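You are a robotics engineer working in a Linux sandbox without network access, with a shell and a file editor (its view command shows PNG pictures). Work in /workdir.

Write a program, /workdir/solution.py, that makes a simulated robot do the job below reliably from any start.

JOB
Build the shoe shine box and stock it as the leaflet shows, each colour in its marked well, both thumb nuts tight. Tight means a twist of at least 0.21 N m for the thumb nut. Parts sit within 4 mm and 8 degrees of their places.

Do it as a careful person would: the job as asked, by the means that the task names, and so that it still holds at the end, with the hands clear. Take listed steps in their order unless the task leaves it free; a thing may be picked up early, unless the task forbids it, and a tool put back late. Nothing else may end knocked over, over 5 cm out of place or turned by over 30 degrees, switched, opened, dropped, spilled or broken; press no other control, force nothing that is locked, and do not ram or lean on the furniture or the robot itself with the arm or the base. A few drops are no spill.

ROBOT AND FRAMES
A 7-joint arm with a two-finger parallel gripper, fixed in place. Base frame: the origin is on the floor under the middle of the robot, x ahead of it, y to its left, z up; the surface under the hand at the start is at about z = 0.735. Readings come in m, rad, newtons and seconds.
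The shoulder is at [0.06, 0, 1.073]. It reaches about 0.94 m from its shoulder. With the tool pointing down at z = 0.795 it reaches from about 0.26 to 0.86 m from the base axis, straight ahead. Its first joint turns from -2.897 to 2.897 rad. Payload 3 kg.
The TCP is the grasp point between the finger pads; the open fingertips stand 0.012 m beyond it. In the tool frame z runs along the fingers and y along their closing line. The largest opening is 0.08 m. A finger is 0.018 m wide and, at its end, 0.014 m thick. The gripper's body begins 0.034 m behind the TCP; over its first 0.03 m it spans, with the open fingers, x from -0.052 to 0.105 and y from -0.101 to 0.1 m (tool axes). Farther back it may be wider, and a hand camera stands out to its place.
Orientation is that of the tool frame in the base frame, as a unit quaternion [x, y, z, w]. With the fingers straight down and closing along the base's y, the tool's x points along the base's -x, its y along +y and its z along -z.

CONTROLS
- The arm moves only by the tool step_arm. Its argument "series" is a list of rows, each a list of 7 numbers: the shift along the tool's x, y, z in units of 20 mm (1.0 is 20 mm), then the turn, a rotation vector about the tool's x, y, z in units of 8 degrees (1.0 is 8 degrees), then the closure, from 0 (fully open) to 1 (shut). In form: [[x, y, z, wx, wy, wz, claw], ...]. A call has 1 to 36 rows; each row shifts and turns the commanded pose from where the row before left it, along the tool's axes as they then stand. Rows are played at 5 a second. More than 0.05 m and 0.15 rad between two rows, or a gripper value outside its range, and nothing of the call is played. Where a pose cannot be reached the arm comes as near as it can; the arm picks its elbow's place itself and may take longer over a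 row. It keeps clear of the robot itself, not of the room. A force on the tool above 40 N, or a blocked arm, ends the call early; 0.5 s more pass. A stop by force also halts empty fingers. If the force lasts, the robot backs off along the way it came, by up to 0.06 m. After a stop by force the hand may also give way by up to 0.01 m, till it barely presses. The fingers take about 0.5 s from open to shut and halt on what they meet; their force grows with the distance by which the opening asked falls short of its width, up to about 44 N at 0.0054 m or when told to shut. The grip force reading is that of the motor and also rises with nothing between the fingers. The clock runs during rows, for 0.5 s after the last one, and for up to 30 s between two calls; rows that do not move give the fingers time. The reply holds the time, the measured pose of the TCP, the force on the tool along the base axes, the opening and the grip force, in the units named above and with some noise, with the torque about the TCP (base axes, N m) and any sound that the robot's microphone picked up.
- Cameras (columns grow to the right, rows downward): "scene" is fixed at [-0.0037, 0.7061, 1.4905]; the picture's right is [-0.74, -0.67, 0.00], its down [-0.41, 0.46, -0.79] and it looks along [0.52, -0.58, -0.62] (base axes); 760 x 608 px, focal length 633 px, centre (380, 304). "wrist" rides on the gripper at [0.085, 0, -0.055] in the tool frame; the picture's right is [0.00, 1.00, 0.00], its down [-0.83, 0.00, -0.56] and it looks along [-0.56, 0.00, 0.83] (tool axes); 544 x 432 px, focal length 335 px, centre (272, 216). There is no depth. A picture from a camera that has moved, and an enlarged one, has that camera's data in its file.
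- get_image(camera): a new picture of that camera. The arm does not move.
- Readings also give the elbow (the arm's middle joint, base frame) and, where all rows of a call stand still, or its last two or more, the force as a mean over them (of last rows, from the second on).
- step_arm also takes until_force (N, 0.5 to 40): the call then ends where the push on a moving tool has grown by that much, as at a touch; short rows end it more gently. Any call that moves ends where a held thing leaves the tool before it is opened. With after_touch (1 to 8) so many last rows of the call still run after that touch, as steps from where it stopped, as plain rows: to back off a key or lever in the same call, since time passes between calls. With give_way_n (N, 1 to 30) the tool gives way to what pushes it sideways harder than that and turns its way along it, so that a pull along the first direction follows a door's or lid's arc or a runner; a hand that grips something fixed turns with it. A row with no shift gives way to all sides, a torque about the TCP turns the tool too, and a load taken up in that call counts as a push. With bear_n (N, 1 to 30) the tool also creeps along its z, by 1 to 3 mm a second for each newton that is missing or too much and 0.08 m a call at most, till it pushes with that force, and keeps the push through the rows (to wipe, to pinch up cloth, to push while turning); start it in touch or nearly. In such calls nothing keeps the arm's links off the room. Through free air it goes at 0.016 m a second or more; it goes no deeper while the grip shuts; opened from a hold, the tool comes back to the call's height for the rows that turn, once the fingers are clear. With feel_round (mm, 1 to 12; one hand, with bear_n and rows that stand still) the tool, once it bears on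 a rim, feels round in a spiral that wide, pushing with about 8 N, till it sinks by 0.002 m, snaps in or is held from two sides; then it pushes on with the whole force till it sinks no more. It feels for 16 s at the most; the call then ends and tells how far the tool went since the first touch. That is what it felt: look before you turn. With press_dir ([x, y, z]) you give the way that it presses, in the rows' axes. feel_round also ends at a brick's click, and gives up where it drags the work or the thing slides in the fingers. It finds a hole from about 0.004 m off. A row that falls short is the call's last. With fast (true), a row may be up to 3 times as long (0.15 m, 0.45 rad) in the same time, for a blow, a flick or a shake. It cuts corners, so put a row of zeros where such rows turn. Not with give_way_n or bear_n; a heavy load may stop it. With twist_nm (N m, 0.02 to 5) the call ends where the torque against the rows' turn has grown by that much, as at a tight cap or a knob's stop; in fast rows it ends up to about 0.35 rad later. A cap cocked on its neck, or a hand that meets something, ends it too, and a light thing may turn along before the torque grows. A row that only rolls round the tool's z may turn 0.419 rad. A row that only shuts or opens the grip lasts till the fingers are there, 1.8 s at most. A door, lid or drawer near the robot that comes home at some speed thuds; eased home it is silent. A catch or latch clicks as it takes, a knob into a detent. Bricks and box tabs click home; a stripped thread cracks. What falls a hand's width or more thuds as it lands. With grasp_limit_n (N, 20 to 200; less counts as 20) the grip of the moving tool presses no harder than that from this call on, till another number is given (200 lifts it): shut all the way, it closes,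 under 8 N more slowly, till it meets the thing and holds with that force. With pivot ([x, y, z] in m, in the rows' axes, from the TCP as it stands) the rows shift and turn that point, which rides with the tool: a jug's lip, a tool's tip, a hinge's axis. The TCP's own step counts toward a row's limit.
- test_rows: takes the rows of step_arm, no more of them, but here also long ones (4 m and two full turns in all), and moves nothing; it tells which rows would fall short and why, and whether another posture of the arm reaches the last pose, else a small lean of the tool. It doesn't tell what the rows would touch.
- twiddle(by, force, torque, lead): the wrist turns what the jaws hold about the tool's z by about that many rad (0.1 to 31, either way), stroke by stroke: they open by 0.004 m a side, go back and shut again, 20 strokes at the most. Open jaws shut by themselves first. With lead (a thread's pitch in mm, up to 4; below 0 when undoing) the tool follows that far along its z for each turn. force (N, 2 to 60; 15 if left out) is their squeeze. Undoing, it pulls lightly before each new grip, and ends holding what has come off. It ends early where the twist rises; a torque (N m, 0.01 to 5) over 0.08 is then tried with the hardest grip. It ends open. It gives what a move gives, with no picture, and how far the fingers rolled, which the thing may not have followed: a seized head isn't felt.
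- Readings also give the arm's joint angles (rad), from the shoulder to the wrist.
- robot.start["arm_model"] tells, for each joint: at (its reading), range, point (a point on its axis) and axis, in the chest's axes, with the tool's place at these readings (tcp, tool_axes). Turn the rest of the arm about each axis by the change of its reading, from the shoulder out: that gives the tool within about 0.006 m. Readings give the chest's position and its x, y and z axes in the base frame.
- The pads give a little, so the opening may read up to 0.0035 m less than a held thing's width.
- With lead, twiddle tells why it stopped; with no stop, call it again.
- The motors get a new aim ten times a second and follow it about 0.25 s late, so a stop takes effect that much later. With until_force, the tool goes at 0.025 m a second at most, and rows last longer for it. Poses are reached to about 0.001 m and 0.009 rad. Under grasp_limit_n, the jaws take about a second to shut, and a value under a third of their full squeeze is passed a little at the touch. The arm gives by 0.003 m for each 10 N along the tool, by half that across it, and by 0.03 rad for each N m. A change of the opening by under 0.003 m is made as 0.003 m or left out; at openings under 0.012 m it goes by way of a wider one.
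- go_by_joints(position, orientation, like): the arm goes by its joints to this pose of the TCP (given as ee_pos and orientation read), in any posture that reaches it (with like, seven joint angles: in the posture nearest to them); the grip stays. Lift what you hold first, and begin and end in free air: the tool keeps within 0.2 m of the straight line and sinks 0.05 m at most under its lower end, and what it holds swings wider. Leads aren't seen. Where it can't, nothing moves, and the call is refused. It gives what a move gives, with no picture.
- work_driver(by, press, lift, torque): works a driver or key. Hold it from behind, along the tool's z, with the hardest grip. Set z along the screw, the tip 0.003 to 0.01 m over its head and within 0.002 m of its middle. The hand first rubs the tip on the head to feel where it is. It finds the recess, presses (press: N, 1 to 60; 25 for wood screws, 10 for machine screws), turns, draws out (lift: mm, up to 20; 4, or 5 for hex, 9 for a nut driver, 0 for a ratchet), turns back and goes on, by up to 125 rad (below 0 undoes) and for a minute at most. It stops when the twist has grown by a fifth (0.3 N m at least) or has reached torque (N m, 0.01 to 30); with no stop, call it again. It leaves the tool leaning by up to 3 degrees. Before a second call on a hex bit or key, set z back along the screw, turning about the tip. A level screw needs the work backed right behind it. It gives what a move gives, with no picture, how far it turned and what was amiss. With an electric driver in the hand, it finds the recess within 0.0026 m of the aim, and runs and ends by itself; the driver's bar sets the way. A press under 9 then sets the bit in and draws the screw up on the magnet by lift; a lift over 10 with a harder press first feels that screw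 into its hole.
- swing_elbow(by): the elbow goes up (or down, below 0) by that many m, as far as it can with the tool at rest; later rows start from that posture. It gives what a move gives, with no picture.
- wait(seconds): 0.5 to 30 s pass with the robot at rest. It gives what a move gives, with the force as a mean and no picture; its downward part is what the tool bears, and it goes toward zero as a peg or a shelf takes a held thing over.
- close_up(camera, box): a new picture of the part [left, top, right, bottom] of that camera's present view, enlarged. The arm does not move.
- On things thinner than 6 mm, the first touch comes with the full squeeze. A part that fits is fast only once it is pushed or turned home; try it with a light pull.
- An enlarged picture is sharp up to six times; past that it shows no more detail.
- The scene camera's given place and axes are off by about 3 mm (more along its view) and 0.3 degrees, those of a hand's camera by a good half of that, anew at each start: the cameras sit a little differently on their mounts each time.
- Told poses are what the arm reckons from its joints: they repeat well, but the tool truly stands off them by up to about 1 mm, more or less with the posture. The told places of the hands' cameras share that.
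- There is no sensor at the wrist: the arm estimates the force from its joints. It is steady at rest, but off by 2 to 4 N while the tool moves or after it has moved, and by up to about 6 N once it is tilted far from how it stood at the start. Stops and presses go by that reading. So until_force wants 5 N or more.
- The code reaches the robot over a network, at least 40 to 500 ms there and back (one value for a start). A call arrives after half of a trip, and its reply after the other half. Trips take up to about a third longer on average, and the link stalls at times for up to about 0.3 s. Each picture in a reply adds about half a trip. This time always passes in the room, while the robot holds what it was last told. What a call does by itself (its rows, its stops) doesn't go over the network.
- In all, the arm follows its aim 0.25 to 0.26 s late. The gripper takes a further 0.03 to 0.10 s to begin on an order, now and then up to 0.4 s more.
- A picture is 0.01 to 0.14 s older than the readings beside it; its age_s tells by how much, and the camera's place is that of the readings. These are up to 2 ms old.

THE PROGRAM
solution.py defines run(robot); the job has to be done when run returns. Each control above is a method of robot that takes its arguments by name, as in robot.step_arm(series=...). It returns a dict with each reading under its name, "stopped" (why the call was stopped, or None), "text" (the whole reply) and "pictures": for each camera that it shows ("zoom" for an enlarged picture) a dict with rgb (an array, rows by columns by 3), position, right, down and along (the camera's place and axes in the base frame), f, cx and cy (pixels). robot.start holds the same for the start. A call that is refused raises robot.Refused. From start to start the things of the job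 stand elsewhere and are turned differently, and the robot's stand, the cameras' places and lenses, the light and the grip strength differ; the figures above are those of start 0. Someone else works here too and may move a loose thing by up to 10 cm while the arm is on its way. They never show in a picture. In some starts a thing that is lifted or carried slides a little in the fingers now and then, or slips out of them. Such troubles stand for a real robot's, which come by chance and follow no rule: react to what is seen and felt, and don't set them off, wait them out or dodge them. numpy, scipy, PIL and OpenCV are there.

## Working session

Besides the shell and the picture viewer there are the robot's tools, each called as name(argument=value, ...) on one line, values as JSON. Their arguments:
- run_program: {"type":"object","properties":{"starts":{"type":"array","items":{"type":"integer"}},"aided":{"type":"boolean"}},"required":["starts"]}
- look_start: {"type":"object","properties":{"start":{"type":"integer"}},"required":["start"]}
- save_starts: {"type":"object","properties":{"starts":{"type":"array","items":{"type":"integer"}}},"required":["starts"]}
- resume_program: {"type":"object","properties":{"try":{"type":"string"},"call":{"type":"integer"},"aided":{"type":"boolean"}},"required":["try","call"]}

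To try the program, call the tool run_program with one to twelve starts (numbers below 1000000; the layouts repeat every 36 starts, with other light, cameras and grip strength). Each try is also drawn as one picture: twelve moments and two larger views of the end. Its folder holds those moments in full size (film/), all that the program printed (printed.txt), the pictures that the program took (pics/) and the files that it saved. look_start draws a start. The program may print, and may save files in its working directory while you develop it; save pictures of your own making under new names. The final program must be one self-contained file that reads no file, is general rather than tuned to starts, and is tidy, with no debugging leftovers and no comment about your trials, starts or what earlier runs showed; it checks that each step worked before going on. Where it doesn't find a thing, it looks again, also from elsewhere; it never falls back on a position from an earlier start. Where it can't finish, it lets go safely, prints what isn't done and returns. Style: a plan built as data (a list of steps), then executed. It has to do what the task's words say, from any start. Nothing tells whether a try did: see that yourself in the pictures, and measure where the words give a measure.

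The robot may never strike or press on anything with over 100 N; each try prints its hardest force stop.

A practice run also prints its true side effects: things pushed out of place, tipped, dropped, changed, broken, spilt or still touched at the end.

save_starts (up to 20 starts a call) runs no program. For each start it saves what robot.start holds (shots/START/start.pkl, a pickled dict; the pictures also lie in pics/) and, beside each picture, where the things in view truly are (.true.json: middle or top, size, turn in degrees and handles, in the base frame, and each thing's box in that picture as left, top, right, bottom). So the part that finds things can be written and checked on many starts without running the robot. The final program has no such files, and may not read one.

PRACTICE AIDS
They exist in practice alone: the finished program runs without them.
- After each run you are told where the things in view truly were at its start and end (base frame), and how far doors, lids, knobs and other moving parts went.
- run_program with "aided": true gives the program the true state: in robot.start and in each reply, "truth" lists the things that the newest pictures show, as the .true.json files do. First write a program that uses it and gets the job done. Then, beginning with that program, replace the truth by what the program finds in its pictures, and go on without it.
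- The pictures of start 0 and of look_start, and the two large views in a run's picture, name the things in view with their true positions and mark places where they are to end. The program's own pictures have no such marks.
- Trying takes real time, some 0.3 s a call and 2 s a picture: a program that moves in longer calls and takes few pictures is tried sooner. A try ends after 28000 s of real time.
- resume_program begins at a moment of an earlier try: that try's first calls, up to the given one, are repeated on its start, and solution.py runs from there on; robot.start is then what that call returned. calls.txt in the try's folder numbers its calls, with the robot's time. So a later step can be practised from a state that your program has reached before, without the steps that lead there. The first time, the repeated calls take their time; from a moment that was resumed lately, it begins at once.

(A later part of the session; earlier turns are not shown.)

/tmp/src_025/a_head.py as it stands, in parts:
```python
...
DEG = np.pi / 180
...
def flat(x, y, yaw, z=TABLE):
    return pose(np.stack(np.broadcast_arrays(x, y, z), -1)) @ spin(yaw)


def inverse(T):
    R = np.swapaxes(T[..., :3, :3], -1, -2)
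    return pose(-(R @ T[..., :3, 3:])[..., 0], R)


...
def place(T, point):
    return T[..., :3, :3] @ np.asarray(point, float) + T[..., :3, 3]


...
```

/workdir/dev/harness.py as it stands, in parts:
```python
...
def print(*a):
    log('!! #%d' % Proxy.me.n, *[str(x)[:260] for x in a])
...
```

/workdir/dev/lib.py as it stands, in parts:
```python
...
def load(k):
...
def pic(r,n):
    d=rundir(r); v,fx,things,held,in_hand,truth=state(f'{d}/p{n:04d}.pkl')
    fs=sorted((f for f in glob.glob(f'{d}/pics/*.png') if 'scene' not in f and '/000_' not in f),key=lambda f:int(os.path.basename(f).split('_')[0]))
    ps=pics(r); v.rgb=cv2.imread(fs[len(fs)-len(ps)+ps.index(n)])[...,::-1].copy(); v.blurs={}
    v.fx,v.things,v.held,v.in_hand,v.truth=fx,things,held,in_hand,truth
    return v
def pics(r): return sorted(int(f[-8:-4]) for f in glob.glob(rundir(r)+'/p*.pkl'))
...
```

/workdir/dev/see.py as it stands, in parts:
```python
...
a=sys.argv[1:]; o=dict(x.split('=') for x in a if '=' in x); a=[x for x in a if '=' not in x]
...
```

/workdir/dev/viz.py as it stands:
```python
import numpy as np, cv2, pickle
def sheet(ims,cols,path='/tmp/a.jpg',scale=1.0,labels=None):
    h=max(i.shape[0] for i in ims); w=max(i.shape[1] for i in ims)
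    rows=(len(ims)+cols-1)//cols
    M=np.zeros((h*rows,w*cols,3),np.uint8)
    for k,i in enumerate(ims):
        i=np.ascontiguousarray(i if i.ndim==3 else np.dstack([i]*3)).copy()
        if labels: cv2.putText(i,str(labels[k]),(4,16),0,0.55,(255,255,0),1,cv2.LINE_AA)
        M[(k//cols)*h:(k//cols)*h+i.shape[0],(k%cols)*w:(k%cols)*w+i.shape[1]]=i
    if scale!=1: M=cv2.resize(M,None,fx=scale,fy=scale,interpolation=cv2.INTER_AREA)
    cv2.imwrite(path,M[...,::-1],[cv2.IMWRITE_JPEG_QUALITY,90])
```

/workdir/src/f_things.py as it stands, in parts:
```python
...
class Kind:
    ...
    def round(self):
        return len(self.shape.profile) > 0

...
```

```bash
cd /workdir; cat src/h_scene.py
```

```text
# ---------------------------------------------------------------------------------------------- keeping track

# Places to look at, as (x, y) in the base's frame, swing from the line of the arm and slant, in degrees.
RACK_SIGHTS = [(-0.37, 0, 0, 30), (-0.37, 0, 40, 12), (-0.37, 0, -55, 15)]
STOCK_SIGHTS = [(0.3, 0, -45, 30), (0.33, 0.12, 0, 25), (0.33, -0.1, 0, 5), (0.35, 0, 45, 25), (0.2, 0.1, 20, 10)]
BASE_SIGHTS = [(0, 0, 90, 30), (0, 0, 0, 5), (0, 0, 0, 45), (0, 0, -90, 30)]
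REVIEW_SIGHTS = [(0, 0, 60, 15), (0, 0, -60, 15)]
SURE = 0.45


class Scene:
    """What is known of the table and of the hand's load, and the moves through free air to learn more."""

    def __init__(self, arm, things):
        self.arm, self.things = arm, things
        self.fixtures, self.marks = {}, {}
        self.held, self.in_hand, self.grips = None, None, None
        self.floor = TABLE + 0.27
        self.first_picture = arm.robot.start["pictures"]["wrist"]
        self.lens = self.told_lens = inverse(arm.tool) @ camera_pose(self.first_picture)

    @property
    def base(self):
        return self.fixtures[BASE]

    @property
    def load(self):
        return self.arm.tool @ self.in_hand

    def standing(self, *without):
        return [thing for thing in self.things if thing.pose is not None and thing is not self.held and thing not in without]

    def loose(self, *without):
        return [thing for thing in self.standing(*without) if thing.step is None]

    def solids(self, *without):
        return [(shape, T) for shape, T in self.fixtures.items() if shape not in without] + [t.solid for t in self.standing(*without)]

    def blockers(self, *without):
        """What may hide things from the camera, the hand's load included."""
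        load = [(self.held.kind.shape, self.load)] if self.held and self.held not in without else []
        return [(shape, T) for shape, T in self.solids(*without) if shape not in (RACK, TRAY, LEAFLET)] + load

    def spheres(self):
        load = np.zeros((0, 3)) if self.held is None else carry(self.in_hand, self.held.kind.shape.skin[::3])
        return np.concatenate([hand_points(self.arm.gap), np.column_stack([load, np.zeros(len(load))])])

    def lying_on(self, shape, T, *without):
        """The loose things that the shape would meet if it were lifted from the pose T."""
        lifted = shifted(T, np.outer(np.arange(0.01, 0.1, 0.008), Z))
        return [thing for thing in self.loose(*without) if clearance(lifted, part_points(shape), [thing.solid], 0).min() < -3 * MM]

    def resting_places(self, thing):
        """Where the thing may be set aside: a flat part where it stood, a round one on the tray, upright and apart if it can be."""
        shape, shoulder = thing.kind.shape, self.arm.chain.shoulder
        if not thing.kind.round and thing.home is not None:
            return Goals(thing.home[None], 0, (0,))
        if not thing.kind.round or TRAY not in self.fixtures:
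            raise Trouble(f"there is no place to set the {thing} aside")
        spots = carry(self.fixtures[TRAY], box(np.linspace(-90, 90, 7), (-125, -100, -75, -50, -25, 105, 125), (8,)) * MM)
        probes = np.array([[0, 0, 0.03, 0]])
        room = clearance(pose(spots), probes, self.solids(thing, TRAY), 0, 0.12)
        costs = 25 * (0.12 - room) + 6 * np.abs(np.linalg.norm((spots - shoulder)[:, :2], axis=1) - 0.55)
        costs += 2.0 * (np.linalg.norm(spots - thing.centre, axis=1) < 0.05)
        goals, goal_costs = [], []
        for spot in leaders(spots[:, None], -costs, 0.07, 3):
            facing = heading(shoulder - spots[spot])
            attitudes = [(spin(facing + angle), 0) for angle in around(8)]
            attitudes += [(spin(facing + swing) @ spin(np.pi / 2, Y) @ spin(roll), 4 + abs(swing))
                          for swing in (0, -0.7, 0.7) for roll in around(4)]
            for T, cost in attitudes:
                T = shifted(T, spots[spot] - place(T, shape.middle) * (1, 1, 0) - carry(T, shape.corners)[:, 2].min() * Z)
                if clearance(shifted(T, 4 * MM * Z)[None], part_points(shape), self.solids(thing), 0)[0] > 3 * MM:
                    goals.append(T)
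                    goal_costs.append(costs[spot] + cost)
        if not goals:
            raise Trouble(f"there is no room to set the {thing} aside")
        return Goals(np.array(goals), np.array(goal_costs) - min(goal_costs), (0,))

    # Moving

    def rise(self):
        """Lifts the hand till it and its load pass over everything."""
        way = way_up(self.arm.aim)
        lift = rise(self.arm.aim, self.spheres(), 0) / way[2]
        if lift > 3 * MM:
            self.check(self.arm.move(shifted(self.arm.aim, lift * way)))

    def travel(self, q):
        for stop in route(self.arm.chain, self.arm.q, q, self.spheres(), self.solids(), self.floor):
            self.check(self.arm.jump(stop))

    def lose(self, thing, near):
        thing.pose, thing.near, thing.step = None, near, None

    def miss(self, thing):
        """Notes that the thing is not where it was taken to be."""
        thing.misses.append(thing.centre)
        self.lose(thing, thing.centre if thing.near is None else thing.near)

    def check(self, stopped=None):
        """Raises if the load has gone or a move was stopped."""
        if self.held and self.arm.gap < self.grips.width - 5.5 * MM:
            thing, self.held = self.held, None
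            self.lose(thing, place(self.load, thing.kind.shape.middle))
            raise Trouble(f"the {thing} has left the fingers")
        if stopped:
            raise Trouble(f"the arm was stopped: {stopped}")

    # Looking

    def picture(self, points=None):
        """A view from where the hand stands, enlarged on the points if there are any."""
        arm, box = self.arm, None
        if points is not None:
            size = np.array(self.first_picture["rgb"].shape[1::-1])
            pixels = np.clip(View(self.first_picture, arm.tool, arm.gap, self.lens).project(points), 0, size)
            share = np.clip((np.ptp(pixels, axis=0) / size).max(), 0.2, 1)
            corner = np.clip((pixels.min(0) + pixels.max(0) - share * size) / 2, 0, (1 - share) * size)
            box = [int(v) for v in (*corner, *(corner + share * size))] if share < 0.85 else None
        reply = arm.robot.close_up(camera="wrist", box=box) if box else arm.robot.get_image(camera="wrist")
        picture = reply["pictures"]["zoom" if box else "wrist"]
        arm.retrim((camera_pose(picture) @ inverse(self.told_lens))[:3, :3])
        return View(picture, arm.tool, arm.gap, self.lens)

    def gaze(self, target, swing, slant, distance, points=None):
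        """The view of a target from about this swing, slant (degrees) and distance, in a list; none if out of reach."""
        chain = self.arm.chain
        farther, share, more = grid((0, 0.05, 0.12), (1, 0.7, 0.4), (0, 10, -10, 20, 30))
        axes = tool_axes(heading(target - chain.shoulder) + share * swing * DEG, (slant + more) * DEG)
        tools = pose(target, axes @ turn(np.pi / 2 * Z)) @ pose(np.outer(-distance - farther, Z)) @ inverse(self.lens)
        q, room = chain.postures(tools)
        free = (room > 0.08) & (clearance(tools, self.spheres(), self.solids(), self.floor, 0.03) > 0.02)
        free &= arm_clearance(chain, q, self.solids()) > 0.025
        if not free.any():
            return []
        self.travel(q[np.where(free, 20 * farther + 3 * (1 - share) + np.abs(more) / 15, np.inf).argmin()])
        self.arm.pause()
        return [self.picture(points)]

    def tour(self, sights, distance=0.42):
        return [view for x, y, *angles in sights for view in self.gaze(place(self.base, (x, y, 0.025)), *angles, distance)]

    def find_flat(self, shape, survey, **search):
        """The best fit of a shape that lies level, either way round."""
        poses = [T @ spin(angle) for T in survey.by_outline(shape, **search) for angle in (0, np.pi)]
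        return max((fit(shape, T, survey.views, [8, 8, 0, 0, 0, 3], reaches=(8, 5, 3)) for T in poses), key=lambda f: f.quality)

    def find_base(self):
        """Sweeps the table ever more widely till the base shows, and returns the views."""
        shoulder, views = self.arm.chain.shoulder, []
        ahead = heading(self.arm.tool[:3, 3] - shoulder)
        for swings in ((0, -40, 40), (20, -20), (65, -65), (90, -90)):
            for swing in swings:
                views += self.gaze(np.append((shoulder + 0.58 * level(ahead + swing * DEG))[:2], TABLE), 0, 20, 0.58)
            found = self.find_flat(BASE, Survey(views), count=3)
            if found.quality > SURE:
                self.fixtures[BASE] = found.pose
                return views
        raise Trouble("the base is nowhere to be seen")

    def find_leaflet(self, views):
        """The leaflet stands in the way behind the base; the hand keeps high unless it is found."""
        attitudes = turn(np.outer(heading(self.base[:3, 0]) + np.linspace(-0.6, 0.6, 9), Z))
        spots = carry(self.base, box(np.linspace(-0.3, 0.3, 11), np.linspace(0.12, 0.42, 6), (0.05,)))
        poses, _ = Survey(views).by_paint(Look(LEAFLET_FOOT, attitudes, (0, 0, 1), 0), "white", spots, 5)
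        found = max((fit(LEAFLET, T, views, [8, 8, 0, 0, 0, 3], reaches=(8, 5, 3)) for T in poses), key=lambda f: f.quality)
        if found.quality > SURE:
            self.fixtures[LEAFLET], self.floor = found.pose, HIGH - 0.03

    def read_marks(self, steps, views):
        """Notes for each of the steps, all of one kind, the paint that its well is marked with."""
        paints = [thing.paint for thing in self.things if thing.kind is steps[0].kind]
        shown = np.zeros((len(steps), len(paints)))
        for view in views:
            maps = paint_maps(view)[1]
            for row, step in enumerate(steps):
                points = carry(self.base, step.mark)
                pixels = view.project(points[view.shows(points, self.blockers(BASE))])[None]
                shown[row] += [sample(maps[paint], pixels).sum() if pixels.size else 0 for paint in paints]
        for row, column in zip(*linear_sum_assignment(shown / (shown.sum(1, keepdims=True) + 500), maximize=True)):
            self.marks[steps[row]] = paints[column]

    def explore(self, plan):
        """Finds the base, learns how the camera sits, and finds everything else."""
        self.check(self.arm.move(shifted(self.arm.aim, max(TABLE + 0.41 - self.arm.aim[2, 3], 0) * Z)))
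        sweep = self.find_base()
        rack, stock = self.tour(RACK_SIGHTS), self.tour(STOCK_SIGHTS)
        self.find_leaflet(sweep + stock[-1:] + rack[:1])
        near = self.tour(BASE_SIGHTS, 0.3)
        found, mount = calibrate(self.base, sweep + rack + stock + near, [])
        self.fixtures[BASE], self.lens = found.pose, self.lens @ mount
        rack, stock = Survey(rack), Survey(stock)
        tray = self.find_flat(TRAY, stock, avoid=[self.base], count=3)
        rest = self.find_flat(REST, rack, heights=[0.018], avoid=[self.base])
        if tray.quality > SURE:
            self.fixtures[TRAY] = tray.pose
        if rest.quality > SURE:
            self.fixtures[RACK] = next(t for t in self.things if t.kind is RESTS).pose = rest.pose
        for survey, is_round in ((rack, False), (stock, True)):
            identify(survey, [t for t in self.things if t.pose is None and t.kind.round == is_round], self.solids(RACK, TRAY))
        for kind in dict.fromkeys(step.kind for step in plan if step.mark is not None):
            self.read_marks([step for step in plan if step.kind is kind], near)

    def search(self, thing):
        """Looks round where the thing was last, then all over the table, and yields whenever it has a pose to try."""
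        if thing.pose is not None:
            yield
        places = [] if thing.near is None else [np.append(thing.near[:2], TABLE + 0.02)]
        places += list(carry(self.base, box((0.3, 0.5, 0, -0.36), (0.12, -0.12), (0.02,))))
        for target in sorted(places, key=lambda p: np.linalg.norm(p - places[0])):
            views = [view for angles in ((-60, 22), (0, 12), (60, 22)) for view in self.gaze(target, *angles, 0.4)]
            for survey in [Survey(views)] * 2 if views else ():
                identify(survey, [t for t in self.things if t.pose is None], self.solids(RACK, TRAY))
                if thing.pose is None:
                    break
                yield

    # Measuring

    def refit(self, thing, views, millimetres=3, degrees=5):
        return fit(thing.kind.shape, thing.pose, views, thing.kind.leeway(millimetres, degrees), self.blockers(thing), (4, 2.5, 1.5, 1.5))

    def locate(self, thing, views):
        """The best fit near the thing's pose; unless the nearest one is plainly good, those round it are tried too."""
        kind, found = thing.kind, self.refit(thing, views)
        if found.quality > kind.sure + 0.17:
            return found
        ways = level(around(6))
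        starts = list(shifted(thing.pose, np.concatenate([9 * ways, np.outer((-14, -7, 7, 14), Z)]) * MM))
        if kind in (TINS, NUTS):
            starts += list(thing.pose @ pose(kind.shape.middle, turn(15 * DEG * ways)) @ pose(-kind.shape.middle))
        other = best_fit(kind.shape, starts, views, kind.leeway(4, 6), self.blockers(thing))
        other = fit(kind.shape, other.pose, views, kind.leeway(1, 1), self.blockers(thing), (1.5,))
        return other if other.quality > found.quality + 0.03 else found

    def surroundings(self, thing, margin):
        shape = thing.kind.shape
        return carry(thing.pose, box(*np.transpose([shape.low - margin, shape.high + margin])))

    def inspect(self, thing):
        """Measures a thing from two sides, and searches for it if it has gone."""
        for _ in self.search(thing):
            views = [view for swing in (-50, 50)
                     for view in self.gaze(thing.centre, swing, 25, 0.3 if thing.kind.round else 0.36, self.surroundings(thing, 0.04))]
            found = self.locate(thing, views) if views else None
            if found and found.quality > thing.kind.sure:
                thing.pose = found.pose
                if angle_between(thing.pose[:3, 2], Z) < 3 * DEG:
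                    thing.pose = pose(thing.pose[:3, 3], tip_onto(thing.pose[:3, 2], Z) @ thing.pose[:3, :3])
                    thing.pose = self.refit(thing, views, 1, 0).pose
                return views
            self.miss(thing)
        raise Trouble(f"the {thing} is nowhere to be seen")

    def set_base(self, T):
        """What is in the base goes along with it."""
        change = T @ inverse(self.base)
        self.fixtures[BASE] = T
        for thing in self.things:
            if thing.step:
                thing.pose = change @ thing.pose

    def refit_base(self, views):
        """Measures the base anew, and finds it again if it has been moved."""
        found = fit(BASE, self.base, views, [2, 2, 2, 0.1, 0.1, 0.5], self.blockers(BASE), (3, 2, 1.2))
        if found.count > 60 and found.quality < SURE:
            self.rise()
            views = self.tour(BASE_SIGHTS)
            poses = [T @ spin(np.pi * (T[:3, 0] @ self.base[:3, 0] < 0)) for T in Survey(views).by_outline(BASE, count=8)]
            for T in poses:
                self.set_base(T)
                again = fit(BASE, T, views, [8, 8, 0, 0, 0, 3], self.blockers(BASE), (8, 5, 3))
                found = max(found, again, key=lambda f: f.quality)
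            self.set_base(found.pose)
            raise Trouble("the base was not where it had been")
        self.set_base(found.pose)
        return found

    def refit_load(self, views):
        """Measures how the held thing sits in the fingers, taking it to have slid or swung only if that fits clearly better."""
        kind, tool = self.held.kind, self.arm.tool
        steady = [2, 0.7, 0.05, 0.3, 0.2, 0] if kind.round else [0.05, 0.7, 0.05, 0, 0.03, 0.1]
        loose = [3, 0.7, 4, 0.3, 5, 0] if kind.round else [3, 0.7, 4, 0, 5, 0.1]
        found = fit(kind.shape, self.load, views, steady, reaches=(3, 2, 1.5, 1))
        if found.quality < kind.sure + 0.2:
            sink, swing = grid(np.array([0, 4, 8, 13]) * MM, np.array([0, 8, -8, 18, -18, 30, -30]) * DEG)
            starts = shifted(tool @ spin(swing, Y), np.outer(-sink, way_up(tool))) @ self.in_hand
        else:
            starts = [self.load]
        slid = best_fit(kind.shape, starts, views, loose)
        if slid.quality > found.quality + 0.05:
            found = slid
        self.in_hand = inverse(tool) @ found.pose
        return found
```

```bash
cd /workdir; cat src/i_work.py
```

```text
# ---------------------------------------------------------------------------------------------- handling

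ATTEMPTS = 8
PITCH = 1.25 * MM
THREAD = 7.7 * MM
TWIST = 0.5
NUT_FLATS = 25 * MM, 27.9 * MM


class Worker:
    """Takes things, puts them in their seats and checks that they are there."""

    def __init__(self, scene):
        self.scene, self.arm = scene, scene.arm
        self.done, self.failures = set(), 0

    # Taking

    def approach(self, tool, spheres):
        """Goes to where the hand can come straight down to the tool pose."""
        way = way_up(tool)
        q, room = self.arm.chain.postures(tool[None])
        q, reached = self.arm.chain.solve(shifted(tool, rise(tool, spheres, 0.06) / way[2] * way)[None], q)
        if room[0] < 0 or not reached[0]:
            raise Trouble("the place is out of reach")
        self.scene.travel(q[0])
        self.arm.pause()

    def take(self, thing, move, views):
        """Grips the thing, checking on the way down that it is still there, and lifts it."""
        scene, arm, kind = self.scene, self.arm, thing.kind
        thing.pose = move.tool @ inverse(move.hold)
        arm.grip(move.gap)
        self.approach(move.tool, hand_points(move.gap))
        for height in (0.035, 0):
            views = [*views, scene.picture(scene.surroundings(thing, 0.012))]
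            found = scene.refit(thing, views[-1:], 2, 1.5)
            if found.quality < kind.sure - 0.08:
                raise Trouble(f"the {thing} is not where it was")
            thing.pose = scene.refit(thing, views, 1.5, 0.3 if kind.round else 1).pose
            tool = pose((thing.pose @ move.hold)[:3, 3], (move.tool if kind.round else thing.pose @ move.hold)[:3, :3])
            if height:
                scene.check(arm.move(shifted(tool, height * way_up(tool)), rest=2))
            else:
                scene.check(arm.move(tool, stride=0.004, rest=1, until_force=9))
        arm.grip(0, rows=3)
        if not -5 * MM < arm.gap - move.grips.width < 2 * MM:
            scene.miss(thing)
            raise Trouble(f"the fingers closed to {arm.gap / MM:.0f} mm on the {thing}")
        scene.held, scene.in_hand, scene.grips = thing, inverse(move.hold), move.grips
        thing.home, thing.near, self.failures = thing.pose, None, 0
        scene.check(arm.move(shifted(arm.aim, 0.03 * Z), stride=0.005, until_force=20))
        scene.rise()

    def pick(self, thing, goals_of):
        """Takes the thing so that it can be put at one of its goals, or else returns the things that hinder that.

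        If no other thing does, that is the thing itself: it lies badly.
        """
        scene, chain = self.scene, self.arm.chain
        views = scene.inspect(thing)
        on_top, goals = scene.lying_on(*thing.solid, thing), goals_of(thing)
        move = None if on_top else plan_pick(chain, thing, goals, scene.solids(thing))
        if move:
            return self.take(thing, move, views)
        move = None if on_top else plan_pick(chain, thing, goals, scene.solids(thing, *scene.loose()))
        others = scene.loose(thing) if move else []
        return on_top or [t for t in others if clearance(column(move.tool), hand_points(move.gap), [t.solid], 0).min() < 2 * MM] or [thing]

    def set_aside(self, thing, waiting=()):
        """Moves the thing to a free place, or else one that hinders that."""
        hindering = self.pick(thing, self.scene.resting_places)
        if not hindering:
            return self.set_down()
        others = [t for t in hindering if t not in (thing, *waiting)]
        if not others:
            raise Trouble(f"there is no way to take the {thing}")
        self.set_aside(others[0], (thing, *waiting))

    def fetch(self, thing, step):
        """Takes the thing for its seat. What lies on the base goes first; so does what hinders, unless the thing can be laid better."""
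        scene = self.scene
        for _ in range(8):
            litter = [t for t in scene.loose(thing) if (np.abs(place(inverse(scene.base), t.centre)) < (0.16, 0.09, 1)).all()]
            hindering = litter or self.pick(thing, lambda _: step.goals(scene))
            if not hindering:
                return
            self.set_aside(thing if thing.kind.round and not thing.moves and not litter else hindering[0])
        raise Trouble(f"there is no way to take the {thing}")

    # Putting

    def hover(self, goals):
        """Brings the held thing over the goal that suits its hold best; returns which that is and the drop for it, or None."""
        scene, arm = self.scene, self.arm
        arm.pause()
        scene.refit_load([scene.picture()])
        hold = inverse(scene.in_hand)
        costs, tools, drops = placements(arm.chain, scene.grips.span, hold[None], goals.poses, scene.solids(), goals.drops)
        best = best_placement(goals.costs + costs[0], tools[0], scene.grips.span, scene.solids())
        if best is None:
            return None
        self.approach(goals.poses[best] @ hold, scene.spheres())
        return best, drops[0, best]

    def set_down(self):
        scene, arm, thing = self.scene, self.arm, self.scene.held
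        goals = scene.resting_places(thing)
        choice = self.hover(goals)
        if choice is None:
            raise Trouble(f"the {thing} can't be set down as it is held")
        scene.refit_load([scene.picture()])
        goal = goals.poses[choice[0]]
        scene.check(arm.move(shifted(goal @ inverse(scene.in_hand), (0.012 if thing.kind.round else 0.018) * Z), rest=2))
        if thing.kind.round:
            arm.move(shifted(arm.aim, -0.014 * Z), stride=MM, rest=1, until_force=6)
            scene.check()
        else:
            self.lower(goal, 0.015, 0)
        thing.moves += 1
        self.release()

    def release(self):
        scene, arm = self.scene, self.arm
        thing, scene.held = scene.held, None
        thing.pose = scene.load
        arm.grip(scene.grips.span + 2 * SLACK, rows=2)
        scene.check(arm.move(shifted(arm.aim, 0.025 * way_up(arm.aim)), stride=0.006))
        scene.rise()

    def settle(self, goal, ends):
        """Brings the ends (points of the tool's frame) to where the goal has them, sideways to a fraction of a millimetre.

        The joints stick and then slip, so the tool is jogged off and back till it comes to rest well enough.
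        """
        arm, offsets = self.arm, []
        self.scene.check(arm.move(goal, stride=0.004, rest=1))
        for tries in range(12):
            misses = (carry(arm.tool, ends) - carry(goal, ends)) @ goal[:3, 1]
            if np.abs(misses).max() < (0.2 + 0.025 * tries) * MM:
                break
            offsets.append(step_between(arm.aim, arm.tool))
            aim = nudged(goal, -np.sum(offsets, 0) / (len(offsets) + 1))
            miss = step_between(goal, arm.tool)
            jog = np.array([0, 1.5 * MM, 0, 0, 0, 0.012]) * np.sign(miss) * (np.abs(miss) > (1, 0.1 * MM, 1, 1, 1, 0.0012))
            self.scene.check(arm.follow([nudged(aim, jog)] * 3 + [aim] * 2))

    def measure(self):
        """Measures the base and the held thing in one picture; returns whether enough of the base showed."""
        views = [self.scene.picture()]
        self.scene.refit_load(views)
        return self.scene.refit_base(views).count > 60

    def height(self, seat):
        """How high the held thing's foot is over the seat."""
        return self.scene.load[2, 3] - seat[2, 3]

    def put(self, step):
        """Brings the held thing over its seat, aligns it by eye and lowers it in."""
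        scene, arm, kind = self.scene, self.arm, step.kind
        choice = self.hover(step.goals(scene))
        if choice is None:
            self.set_down()
            raise Trouble("it could not be put in as it was held")
        which, drop = choice

        def over(height):
            return shifted(step.goals(scene).poses[which], height * Z) @ inverse(scene.in_hand)

        if not self.measure():
            above = arm.aim
            scene.check(arm.move(shifted(above, -0.13 * scene.base[:3, 1]), rest=2))
            self.measure()
            scene.check(arm.move(above))
        scene.check(arm.move(over(kind.entry + 0.012), rest=3))
        self.measure()
        if kind.round:
            scene.check(arm.move(over(kind.entry + 3 * MM), stride=0.004, rest=1))
        else:
            self.settle(over(kind.entry + 3 * MM), carry(scene.in_hand, np.outer((-1, 1), kind.shape.high[0] * X)))
        self.lower(step.seat(scene), kind.entry, drop)

    def stir(self, depth, radius):
        """Sinks slowly by depth while going round in small circles, so that an edge that has caught slips into its seat."""
        rows = np.arange(1, 21)
        offsets = radius * np.minimum(1, (20 - rows) / 3)[:, None] * level(rows * np.pi / 3) - np.outer(rows / 20 * depth, Z)
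        self.arm.follow(shifted(self.arm.aim, offsets), until_force=25)
        self.scene.check()

    def lower(self, seat, entry, drop):
        """Lowers the held thing from over the entry of its seat till it is home, or within the drop of that."""
        scene, arm = self.scene, self.arm

        def down_to(height, stride, force):
            stopped = arm.move(shifted(arm.aim, (height - self.height(seat)) * Z), stride=stride, rest=1, until_force=force)
            scene.check()
            return stopped

        if scene.held.kind.round:
            down_to(entry - 5 * MM, MM, 7)
        for radius in (1.4 * MM, 2 * MM, 2.6 * MM):
            if self.height(seat) > entry - 3.5 * MM:
                self.stir(np.clip(self.height(seat) - entry, 0, 3 * MM) + 4 * MM, radius)
            stopped = down_to(drop + 5 * MM, 3 * MM, 10) if self.height(seat) > drop + 7 * MM else None
            stopped = stopped or down_to(drop - 0.5 * MM, 1.5 * MM, 8)
            if self.height(seat) < min(drop + 4 * MM, entry - 2.5 * MM):
                return
            self.stir(2 * MM, 1.4 * MM)
        self.failures += 1
        raise Trouble(f"the {scene.held} stops {self.height(seat) / MM:.0f} mm over its seat")

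    def sits(self, thing, step, views):
        """Whether the views show the thing in its seat."""
        found, seat, middle = self.scene.locate(thing, views), step.seat(self.scene), thing.kind.shape.middle
        off = np.linalg.norm(place(found.pose, middle) - place(seat, middle))
        if found.quality > thing.kind.sure and off < 3.2 * MM and angle_between(found.pose[:3, 2], Z) < 6 * DEG:
            thing.pose, thing.step = pose(seat[:3, 3], tip_onto(found.pose[:3, 2], Z) @ found.pose[:3, :3]), step
        return thing.step is step

    # Screwing

    def straddle(self, nut, axes):
        """Measures the nut on its stud from just above it, and lowers the open fingers round it."""
        scene, arm = self.scene, self.arm
        arm.grip(NUTS.grips[0].width + 4 * SLACK)
        scene.check(arm.move(pose(place(nut.pose, 0.028 * Z), axes), rest=2))
        views = [scene.picture()]
        scene.refit_base(views)
        found = fit(NUT, nut.pose, views, [0.5, 0.5, 3, 0, 0, 0], reaches=(4, 2.5, 1.5, 1))
        if found.quality < NUTS.sure - 0.08:
            scene.lose(nut, nut.centre)
            raise Trouble("the nut is not on its stud")
        nut.pose = found.pose
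        scene.check(arm.move(pose(place(nut.pose, 0.018 * Z), axes), stride=0.003, rest=1, until_force=9))

    def withstands(self):
        """Turns the nut on with the hardest grip; returns whether it stays behind, so that its corners force the fingers apart.

        That takes a twist of about half a newton metre.
        """
        arm = self.arm
        arm.grip(0, rows=3)
        least = arm.gap
        for _ in range(22):
            self.scene.check(arm.follow([arm.aim @ spin(0.06)]))
            least = min(least, arm.gap)
            if NUT_FLATS[0] < least < NUT_FLATS[1] and arm.gap > least + 0.45 * MM:
                return True
        return False

    # The actions of the plan

    def look_round(self, step):
        self.scene.explore(PLAN)

    def fit_in(self, step):
        scene = self.scene
        things = [t for t in scene.things if (t.kind, t.paint, t.step) == (step.kind, scene.marks.get(step, t.paint), None)]
        if scene.held and (scene.held not in things or self.failures > 1):
            self.set_down()
        if scene.held is None:
            seat = step.seat(scene)[:3, 3]
            self.fetch(min(things, key=lambda t: np.inf if t.pose is None else np.linalg.norm(t.centre - seat)), step)
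        thing = scene.held
        self.put(step)
        self.release()
        self.arm.pause()
        views = [scene.picture()]
        scene.refit_base(views)
        if not (self.sits(thing, step, views) or self.sits(thing, step, scene.inspect(thing))):
            raise Trouble(f"the {thing} does not sit right")

    def tighten(self, step):
        """Runs the nut down, centring the hand on it every two turns, till it is seen on the foot rest and withstands a hard twist."""
        scene, arm = self.scene, self.arm
        nut = min((t for t in scene.things if t.kind is NUTS and t.step), key=lambda t: np.linalg.norm(t.centre - step.seat(scene)[:3, 3]))
        tools = nut.pose @ pose(0.019 * Z, tool_axes(around(12)))
        arm.grip(NUTS.grips[0].width + 4 * SLACK)
        costs = stances(arm.chain, tools, arm.gap, scene.solids(nut), 0.06)[0]
        costs += stances(arm.chain, tools @ spin(1.3), arm.gap, scene.solids(nut), 0.06)[0]
        self.approach(tools[costs.argmin()], hand_points(arm.gap))
        axes, stopped = tip_onto(arm.aim[:3, 2], -Z) @ arm.aim[:3, :3], None
        for _ in range(14):
            self.straddle(nut, axes)
            slack = nut.pose[2, 3] - step.seat(scene)[2, 3]
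            stiff = (stopped or slack < MM) and self.withstands()
            if stiff and slack < 2.2 * MM:
                arm.grip(NUTS.grips[0].width + 4 * SLACK, rows=2)
                return scene.rise()
            by = -3.0 if stiff else float(np.clip(2 * np.pi * slack / PITCH + 2, 3, 12.5))
            stopped = arm.call("twiddle", by=by, force=40 if stiff else 15, torque=TWIST, lead=np.sign(by) * PITCH / MM)
            arm.aim = arm.tool
            nut.pose = shifted(nut.pose, -np.clip(arm.reply["fingers rolled"] / (2 * np.pi) * PITCH, -MM, max(slack, 0)) * Z)
        raise Trouble("the nut does not come tight")

    def review(self, step):
        """Looks whether all that has been put in still sits; what doesn't is sought, and its step is to be done again."""
        scene = self.scene
        views = scene.tour(REVIEW_SIGHTS, 0.3)
        scene.refit_base(views)
        for thing in [t for t in scene.things if t.step]:
            found = scene.refit(thing, views, 1, 1.5)
            if found.count > 60 and found.quality < thing.kind.sure - 0.08:
                its_step, thing.step = thing.step, None
                self.done.remove(its_step)
                if self.sits(thing, its_step, scene.inspect(thing)):
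                    self.done.add(its_step)

    def withdraw(self, step):
        self.scene.rise()
        self.scene.gaze(place(self.scene.base, 0.08 * Z), 0, 35, 0.45)

    # Carrying out

    def back_off(self):
        """Frees the hand after trouble; a thing that it holds stays in it."""
        if self.scene.held is None:
            self.arm.grip(min(self.arm.gap + 0.014, OPEN), rows=2)
        self.scene.rise()
        if self.scene.held is None:
            self.arm.grip(0.06)

    def let_go(self):
        """Sets down what is held, in its resting place or else straight below, and takes the hand clear."""
        def lower_and_release():
            self.arm.move(shifted(self.arm.aim, (TABLE - self.arm.aim[2, 3]) * Z), stride=0.005, until_force=6)
            self.release()

        for action in (self.back_off, self.set_down, lower_and_release):
            try:
                if self.scene.held or action == self.back_off:
                    action()
            except Trouble as trouble:
                print(f"letting go: {trouble}")

    def attempt(self, step):
        for tries in range(ATTEMPTS):
            try:
                if tries:
                    self.back_off()
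                step.action(self, step)
                self.done.add(step)
                return True
            except Trouble as trouble:
                print(f"{step.name}: {trouble}")
        return False

    def carry_out(self, plan):
        """Always goes on with the first step that isn't done."""
        left = plan
        while left and self.attempt(left[0]):
            left = [step for step in plan if step not in self.done]
        if left:
            self.let_go()
            print("Not done: " + "; ".join(step.name for step in left))
        else:
            print("The box is built and stocked, and both nuts are tight.")
```

```bash
cd /workdir; cat dev/build.sh dev/harness.py dev/tr.sh dev/lib.py /tmp/tp.py /tmp/sub.py /tmp/lay.py
```

```text
# usage: [RESUME=state] [FIRST=n] [LAST=n] [EXTRA=file] sh dev/build.sh
cd /workdir
( cat src/[a-y]_*.py; echo "RESUME='$RESUME'; FIRST=${FIRST:-0}; LAST=${LAST:-99}; CAP=${CAP:-1300}"; cat dev/harness.py; [ -n "$EXTRA" ] && cat $EXTRA ) > solution.py
python -m py_compile solution.py

import pickle, io, time, traceback, builtins
np.set_printoptions(precision=2, suppress=True, linewidth=170)
_log = None
def log(*a, **k):
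    global _log
    if _log is None: _log = open('log.txt', 'w', buffering=1)
    builtins.print(*a, **k, file=_log)
def print(*a):
    log('!! #%d' % Proxy.me.n, *[str(x)[:260] for x in a])
def say(*a):
    log(*a); builtins.print(*a)
class Proxy:
    def __init__(s, robot, n): s.r, s.n, s.Refused, s.start, s.known, s.inhand, s.scene = robot, n, robot.Refused, robot.start, [], None, None; Proxy.me = s
    def watch(s, r):
        sc = s.scene
        if 'ee_pos' in r: s.T = pose(r['ee_pos'], Rotation.from_quat(r['orientation']).as_matrix())
        truth = [dict(dict(tilt=0, yaw=0), **t) for t in r.get('truth') or []]
        if not truth or not hasattr(s, 'T'): return
        for name in {t['name'] for t in truth}:
            new = [t for t in truth if t['name'] == name]; old = [t for t in s.known if t['name'] == name]
            while len(old) < (2 if name in ('thumb nut', 'red side panel', 'green end panel') else 1):
                old.append(dict(name=name, centre=None)); s.known.append(old[-1])
            C = np.array([[0.06 if o['centre'] is None else np.linalg.norm(np.subtract(t['centre'], o['centre'])) for o in old] for t in new])
            for i, j in zip(*linear_sum_assignment(np.sqrt(C))):
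                t, o = new[i], old[j]
                mine = sc and sc.held and sc.held.kind.name.split()[-1] in name and np.linalg.norm(place(s.T @ sc.in_hand, sc.held.kind.shape.middle) - t['centre']) < 0.04
                if mine:
                    c = place(inverse(s.T), t['centre']) / MM
                    if s.inhand is None or np.linalg.norm(c - s.inhand) > 1.8:
                        log('   T #%d held %s in tool %s, believed %s tilt %s' % (s.n, name, c.round(1), (place(sc.in_hand, sc.held.kind.shape.middle) / MM).round(1), t['tilt'])); s.inhand = c
                elif o['centre'] is not None and (C[i, j] > 0.004 or abs(t['tilt'] - o['tilt']) > 6):
                    log('   T #%d %s moved %s -> %s tilt %s -> %s yaw %s -> %s (tcp %s)' % (s.n, name, o['centre'], t['centre'], o['tilt'], t['tilt'], o['yaw'], t['yaw'], s.T[:3, 3].round(2)))
                elif o['centre'] is not None: continue
                o.update(t)
        if not (sc and sc.held): s.inhand = None
    def __getattr__(s, name):
        def f(**k):
            s.n += 1
            if s.n > CAP: log('!! CAP'); raise SystemExit
            r = getattr(s.r, name)(**k)
            s.last = r
            extra = [l[:110] for l in r['text'].split('\n') if l.split(':')[0] not in ('time_s','ee_pos','orientation','ft_force','mean force','moment','finger_gap','grip_force','joint angles','elbow','chest position','chest axes', "joints allow a turn about the tool's z of", 'strokes')]
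            if extra and 'ft_force' in r: log('   #%d %s: %s' % (s.n, name, ' / '.join(extra)), r['ft_force'], r['moment'])
            s.watch(r)
            return r
        return f
for _i, _s in enumerate(PLAN): globals()['STEP%d' % _i] = _s
del _s
def _globals(): return {id(v): k for k, v in globals().items() if isinstance(v, (type, Shape, Kind, Step)) and (not isinstance(v, type) or v.__module__ == __name__)}
def save(obj, name):
    G = _globals()
    class P(pickle.Pickler):
        def persistent_id(s, o): return 'robot' if isinstance(o, Proxy) else G.get(id(o))
    with open(name, 'wb') as f: P(f).dump(obj)
def restore(name, robot):
    class U(pickle.Unpickler):
        def persistent_load(s, k): return robot if k == 'robot' else globals()[k]
    return U(open(name, 'rb')).load()
def show(D): return '[%s | %s]' % (' '.join('%.1f' % v for v in D[:3, 3] / MM), ' '.join('%.2f' % v for v in turn_vector(D[:3, :3]) / DEG))
def wrap(cls, name, after, first=None):
    old = getattr(cls, name)
    def new(self, *a, **k):
        before = (self.fixtures.get(BASE), self.in_hand) if cls is Scene else None
        if first: first(self, *a, **k)
        r = old(self, *a, **k)
        if after: after(self, before, r, *a, **k)
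        return r
    setattr(cls, name, new)
def N(): return Proxy.me.n
def overlay(scene, view, items, tag):
    im = view.rgb.copy()
    for shape, T, bl in items:
        p = carry(T, shape.edges(place(inverse(T), view.eye))[0]); p = p[view.shows(p, bl)]
        for u in view.project(p): cv2.circle(im, (int(u[0] * 16), int(u[1] * 16)), 10, (0, 255, 0), -1, cv2.LINE_AA, 4)
    cv2.imwrite('v%04d_%s.jpg' % (view.n, tag), im[..., ::-1], [cv2.IMWRITE_JPEG_QUALITY, 85])
def _pic(s, b, v, *a):
    v.n = N()
    meta = View.__new__(View); meta.__dict__.update(v.__dict__); meta.rgb = None; meta.blurs = {}
    save((meta, s.fixtures, s.things, s.held, s.in_hand, Proxy.me.last.get('truth')), 'p%04d.pkl' % v.n)
wrap(Scene, 'picture', _pic)
def _refit(s, b, f, thing, views, *a, **k):
    log('   #%d refit %s q%.2f n%d %s tilt %.0f' % (N(), thing, f.quality, f.count, show(inverse(thing.pose) @ f.pose), angle_between(f.pose[:3, 2], Z) / DEG))
    for v in views[-2:]: overlay(s, v, [(thing.kind.shape, f.pose, s.blockers(thing))], 'r')
wrap(Scene, 'refit', _refit)
wrap(Scene, 'refit_base', lambda s, b, f, *a: log('   #%d base q%.2f n%d %s' % (N(), f.quality, f.count, show(inverse(b[0]) @ f.pose))))
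def _load(s, b, f, views, *a):
    log('   #%d load q%.2f n%d %s' % (N(), f.quality, f.count, show(inverse(b[1]) @ s.in_hand)))
    overlay(s, views[0], [(s.held.kind.shape, f.pose, []), (BASE, s.base, s.blockers(BASE))], 'l')
wrap(Scene, 'refit_load', _load)
def listing(s): return '; '.join('%s %s' % (t, None if t.pose is None else '%s t%.0f' % ((place(inverse(s.base), t.centre) / MM).round().astype(int), angle_between(t.pose[:3, 2], Z) / DEG)) for t in s.things if not t.step)
wrap(Scene, 'explore', lambda s, *a: log('explored: cpu %.0f' % time.process_time(), 'fixtures', len(s.fixtures), 'mount', show(inverse(s.told_lens) @ s.lens), list(s.marks.values()), '\n   ', listing(s)))
_identify = identify
def identify(survey, wanted, known):
    _identify(survey, wanted, known)
    log('   #%d identify' % N(), ['%s %s' % (t, None if t.pose is None else '%s t%.0f' % (t.centre, angle_between(t.pose[:3, 2], Z) / DEG)) for t in wanted] if len(wanted) < 4 else '')
def _locate(s, b, f, thing, views):
    log('   #%d locate %s q%.2f n%d %s tilt %.0f' % (N(), thing, f.quality, f.count, show(inverse(thing.pose) @ f.pose), angle_between(f.pose[:3, 2], Z) / DEG))
    for v in views[-2:]: overlay(s, v, [(thing.kind.shape, f.pose, s.blockers(thing))], 'r')
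wrap(Scene, 'locate', _locate)
wrap(Scene, 'lose', None, lambda s, t, near: log('!! #%d lost %s near %s' % (N(), t, near)))
wrap(Worker, 'settle', lambda s, b, r, goal, *a: log('   #%d settled %s' % (N(), show(inverse(goal) @ s.arm.tool))))
wrap(Worker, 'stir', lambda s, b, r, *a: log('   #%d stirred %s force %s' % (N(), show(inverse(s.scene.base) @ s.scene.load), s.arm.force)))
wrap(Worker, 'take', lambda s, *a: log('   #%d gap %.1f' % (N(), s.arm.gap / MM)),
     lambda s, t, move, *a: log('   #%d take %s cost %.1f gap %.0f hold %s tool z %s' % (N(), t, move.cost, move.gap / MM, show(move.hold @ spin(np.pi, Y)), move.tool[:3, 2])))
wrap(Worker, 'release', None, lambda s: log('   #%d release at %s force %s' % (N(), show(inverse(s.scene.base) @ s.scene.load), s.arm.force)))
wrap(Worker, 'set_aside', None, lambda s, t, *a: log('!! #%d set aside %s' % (N(), t)))
wrap(Worker, 'withstands', lambda s, b, r: log('   #%d withstands %s gap %.1f' % (N(), r, s.arm.gap / MM)))
wrap(Worker, 'straddle', lambda s, b, r, nut, *a: log('   #%d nut at %s' % (N(), show(inverse(s.scene.base) @ nut.pose))))
wrap(Worker, 'back_off', None, lambda s: save(s, 's%04d.pkl' % N()))
def _attempt(s, step):
    if PLAN.index(step) >= LAST: raise SystemExit
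    if Proxy.me.start.get('truth') is not None and PLAN.index(step): s.arm.robot.get_image(camera='scene')
    save(s, 's%04d.pkl' % N())
    log('STEP %d %s %s call %d cpu %.0f' % (PLAN.index(step), s.scene.marks.get(step, ''), step.name, N(), time.process_time()))
wrap(Worker, 'attempt', None, _attempt)
def run(robot):
    robot = Proxy(robot, 0)
    if RESUME:
        worker = restore(RESUME, robot); robot.n = int(RESUME[-8:-4])
    else:
        worker = Worker(Scene(Arm(robot), [Thing(k, p) for k, ps in STOCK.items() for p in ps])); worker.done = set(PLAN[1:FIRST])
    robot.scene = worker.scene
    try: worker.carry_out(PLAN)
    except SystemExit: pass
    except Exception: log(traceback.format_exc()); builtins.print('CRASH')
    save(worker, 's%04d.pkl' % N())
    say('done', len(worker.done), 'of', len(PLAN))
# tr.sh RUN [max lines] : troubles of each start
for d in /workdir/runs/$1_start*; do echo "== ${d##*start} $(tail -1 $d/log.txt | cut -c1-60)"; grep '^!!\|Error' $d/log.txt | cut -c4-${3:-130} | head -${2:-8}; done
import sys,pickle,glob,time,os
sys.path.insert(0,'/workdir/dev')
from viz import *
for _f in sorted(glob.glob('/workdir/src/[a-y]_*.py')): exec(compile(open(_f).read(),_f,'exec'))
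np.set_printoptions(precision=3,suppress=True,linewidth=170)
def logs():
    return {int(f.split('start')[1].split('/')[0]):f for f in sorted(glob.glob('/workdir/runs/01[0-3]*/log.pkl'))}
def load(k):
    L=pickle.load(open(logs()[k],'rb')); V=[]
    for p in L:
        v=View(p,p['T'],p['gap'],inverse(p['T'])@camera_pose(p)); v.tag=p['tag']; V.append(v)
    truth=[]
    for p in L:
        for t in p['truth'] or []:
            if not any(t['name']==u['name'] and np.allclose(t['centre'],u['centre'],atol=.004) for u in truth): truth.append(t)
    return V,truth
def draw(view,things,blockers=(),scale=1):
    im=cv2.resize(view.rgb,None,fx=scale,fy=scale,interpolation=cv2.INTER_CUBIC)
    for shape,T in things:
        p=carry(T,shape.edges(place(inverse(T),view.eye))[0]); p=p[view.shows(p,blockers)]
        for u in (view.project(p)+.5)*scale-.5: cv2.circle(im,(int(u[0]*16),int(u[1]*16)),12,(0,255,0),-1,cv2.LINE_AA,4)
    return im
def ortho_img(view,T,xs,ys,z=0):
    P=np.stack(np.broadcast_arrays(xs[None,:],ys[:,None],z),-1)
    px=view.project(carry(T,P.reshape(-1,3)).reshape(P.shape))
    return sample(view.rgb,px)*view.frames(px)[...,None].astype(np.uint8)
def calibrated(k):
    V,truth=load(k)
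    b=[t for t in truth if t['name']=='shine box base'][0]
    B=flat(*b['centre'][:2],b['yaw']*DEG)
    C=[v for v in V if v.tag[-1]!='z']
    f,m=calibrate(B,C,[])
    for v in V:
        if v not in C: v.pose=v.pose@m
    return V,truth,f,m
def crop(v,c,things=(),r=0.055,n=200):
    u=v.project(c); h=r*v.f/np.linalg.norm(c-v.eye); s=n/(2*h)
    im=cv2.warpAffine(v.rgb,np.array([[s,0,n/2-s*u[0]],[0,s,n/2-s*u[1]]]),(n,n),flags=cv2.INTER_CUBIC)
    for S,T in things:
        p=carry(T,S.edges(place(inverse(T),v.eye))[0])
        for w in (v.project(p)-u)*s+n/2: cv2.circle(im,(int(w[0]*16),int(w[1]*16)),8,(0,255,0),-1,cv2.LINE_AA,4)
    return im
for _i, _s in enumerate(PLAN): globals()['STEP%d' % _i] = _s
def state(path):
    class U(pickle.Unpickler):
        def persistent_load(s,k): return None if k=='robot' else globals()[k]
    return U(open(path,'rb')).load()
def show(D): return '[%s | %s]' % (' '.join('%.1f' % v for v in D[:3, 3] / MM), ' '.join('%.2f' % v for v in turn_vector(D[:3, :3]) / DEG))
def rundir(r): return glob.glob('/workdir/runs/'+r.replace('_','_start'))[0]
def pic(r,n):
    d=rundir(r); v,fx,things,held,in_hand,truth=state(f'{d}/p{n:04d}.pkl')
    fs=sorted((f for f in glob.glob(f'{d}/pics/*.png') if 'scene' not in f and '/000_' not in f),key=lambda f:int(os.path.basename(f).split('_')[0]))
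    ps=pics(r); v.rgb=cv2.imread(fs[len(fs)-len(ps)+ps.index(n)])[...,::-1].copy(); v.blurs={}
    v.fx,v.things,v.held,v.in_hand,v.truth=fx,things,held,in_hand,truth
    return v
def pics(r): return sorted(int(f[-8:-4]) for f in glob.glob(rundir(r)+'/p*.pkl'))
def worker(r,n):
    ns=[int(f[-8:-4]) for f in glob.glob(rundir(r)+'/s*.pkl')]; n=max(m for m in ns if m<=n)
    return state(f'{rundir(r)}/s{n:04d}.pkl')
import sys; sys.path.insert(0,'/workdir/dev')
from lib import *
def st(r,n):
    w=worker(r,n); v=pic(r,min(p for p in pics(r) if p>n)); w.scene.things=v.things; w.scene.fixtures=v.fx; w.scene.held=None; return w
for r,n,name,k in (('026_12',215,'blue bottle',5),('026_4',237,'white bottle',4),('026_6',262,'white bottle',4),('026_19',199,'blue bottle',5)):
    w=st(r,n); sc=w.scene; ch=w.arm.chain
    t=[t for t in sc.things if str(t)==name][0]
    print(r,t.centre,t.pose[:3,2],unit(ch.shoulder-t.centre))
    G=PLAN[k].goals(sc)
    for width,holds,costs in t.kind.grips:
        tools=(t.pose@spin(around(24))@holds[:,None])
        pk=stances(ch,tools.reshape(-1,4,4),width+.007,sc.solids(t),.19)[0].reshape(len(holds),-1)
        pk2=np.where(tools[...,2,0]>-.45,pk,np.inf)
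        pl=placements(ch,width,holds,G.poses,sc.solids(t),(0,))[0]
        for i in range(len(holds)):
            if np.isfinite(pk[i]).any() and abs(holds[i][2,2])>.4 and holds[i][2,3]>.045: print('  ',width,show(holds[i]@spin(np.pi,Y)),pk[i].min().round(1),pk2[i].min().round(1),pl[i].min().round(1))
def sub(path, old, new, count=1):
    path='/workdir/'+path
    s=open(path).read()
    assert s.count(old)>=1, (path, old)
    assert count!=1 or s.count(old)==1, (path, old, s.count(old))
    open(path,'w').write(s.replace(old,new))
def cut(path, start, end, new):
    path='/workdir/'+path
    s=open(path).read()
    assert s.count(start)==1, (path, start, s.count(start))
    i=s.index(start); j=s.index(end,i+1) if end else len(s)
    open(path,'w').write(s[:i]+new+s[j:])
import sys; sys.path.insert(0,'/workdir/dev')
from lib import *
import json
ims=[];lb=[]
for k in map(int,sys.argv[1:]):
    s=pickle.load(open(f'/workdir/shots/{k}/start.pkl','rb')); p=s['pictures']['scene']
    tr=json.load(open(glob.glob(f'/workdir/shots/{k}/pics/*scene*.true.json')[0]))
    tr=tr if isinstance(tr,list) else tr['things']
    b=[t for t in tr if t['name']=='shine box base'][0]
    v=View(p,pose(),0,camera_pose(p))
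    ims.append(crop(v,np.array(b['centre'])-.05*Z,r=.33,n=480)); lb.append(str(k))
sheet(ims,3,labels=lb)
```

```bash
cd /workdir; cat dev/see.py; python - <<'E'
import sys; sys.path.insert(0,'/workdir/dev')
from lib import *
print(pics('027_3')[:22])
ps=pics('027_3')
ims=[pic('027_3',n).rgb for n in (ps[3],ps[4])]
cv2.imwrite('/tmp/a.jpg',np.hstack(ims)[...,::-1])
E
```

```text
import sys,glob; sys.path.insert(0,'/workdir/dev')
from viz import *
# see.py RUN n1 n2 ... [cols=3] [scale=1]
a=sys.argv[1:]; o=dict(x.split('=') for x in a if '=' in x); a=[x for x in a if '=' not in x]
ims=[];lb=[];run=None
for x in a:
    if '_' in x: run=glob.glob('/workdir/runs/'+x.replace('_','_start'))[0]; continue
    f=sorted(glob.glob(f'{run}/v{int(x):04d}_*.jpg'))
    if f: ims.append(cv2.imread(f[-1])[...,::-1]); lb.append(x)
    else: print('no',x)
sheet(ims,int(o.get('cols',3)),scale=float(o.get('scale',1)),labels=lb)
[4, 7, 11, 14, 17, 20, 23, 26, 29, 32, 35, 38, 41, 44, 47, 51, 54, 58, 60, 66, 71, 73]
```

View /tmp/a.jpg

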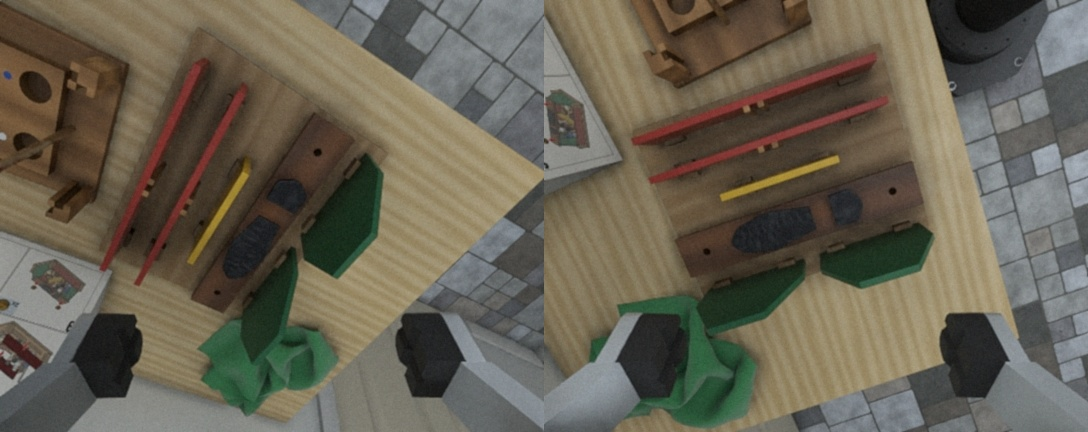

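```bash
cd /workdir; python - <<'E'
import sys; sys.path.insert(0,'/workdir/dev')
from lib import *
import json,collections
D=collections.defaultdict(list)
for k in range(36):
    tr=json.load(open(glob.glob(f'/workdir/shots/{k}/pics/*scene*.true.json')[0]))
    tr=tr if isinstance(tr,list) else tr['things']
    b=[t for t in tr if t['name']=='shine box base'][0]
    B=flat(*b['centre'][:2],b['yaw']*DEG)
    for t in tr: D[t['name']].append((k,(place(inverse(B),t.get('centre',t.get('top')))*1000).round().astype(int).tolist(),t.get('size')))
for n,v in D.items():
    P=np.array([x[1] for x in v]); print(n,len(v),P.min(0),P.max(0),v[0][2])
E
```

```text
shine box base 36 [ 0  0 83] [ 0  0 83] [0.32, 0.18, 0.167]
green end panel 72 [-466 -164   70] [-402  187   70] [0.137, 0.008, 0.125]
red side panel 72 [-305  -67    7] [-174   79   34] [0.278, 0.014, 0.052]
yellow divider 36 [-345  -71   34] [-293   80   34] [0.14, 0.008, 0.052]
foot rest 36 [-404  -79   27] [-353   94   27] [0.31, 0.054, 0.019]
black polish tin 36 [ 199 -220   15] [472 194  18] [0.044, 0.044, 0.021]
black dauber 36 [ 193 -247   11] [489 251  52] [0.024, 0.024, 0.088]
brown polish tin 36 [ 199 -241   10] [481 200  18] [0.044, 0.044, 0.021]
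brown dauber 36 [ 170 -195   11] [505 208  52] [0.024, 0.024, 0.088]
cream polish tin 36 [ 163 -209   15] [478 222  18] [0.044, 0.044, 0.021]
cream dauber 36 [ 198 -185   11] [506 175  52] [0.024, 0.024, 0.088]
blue bottle 36 [ 159 -162   15] [467 200  54] [0.03, 0.03, 0.092]
white bottle 36 [ 168 -214   15] [504 217  54] [0.03, 0.03, 0.092]
thumb nut 36 [ 188 -203    8] [470 218  16] [0.03, 0.03, 0.016]
```

```bash
cd /workdir; python /tmp/lay.py 13 15 19 27 29 33
```

```text
(no output)
```

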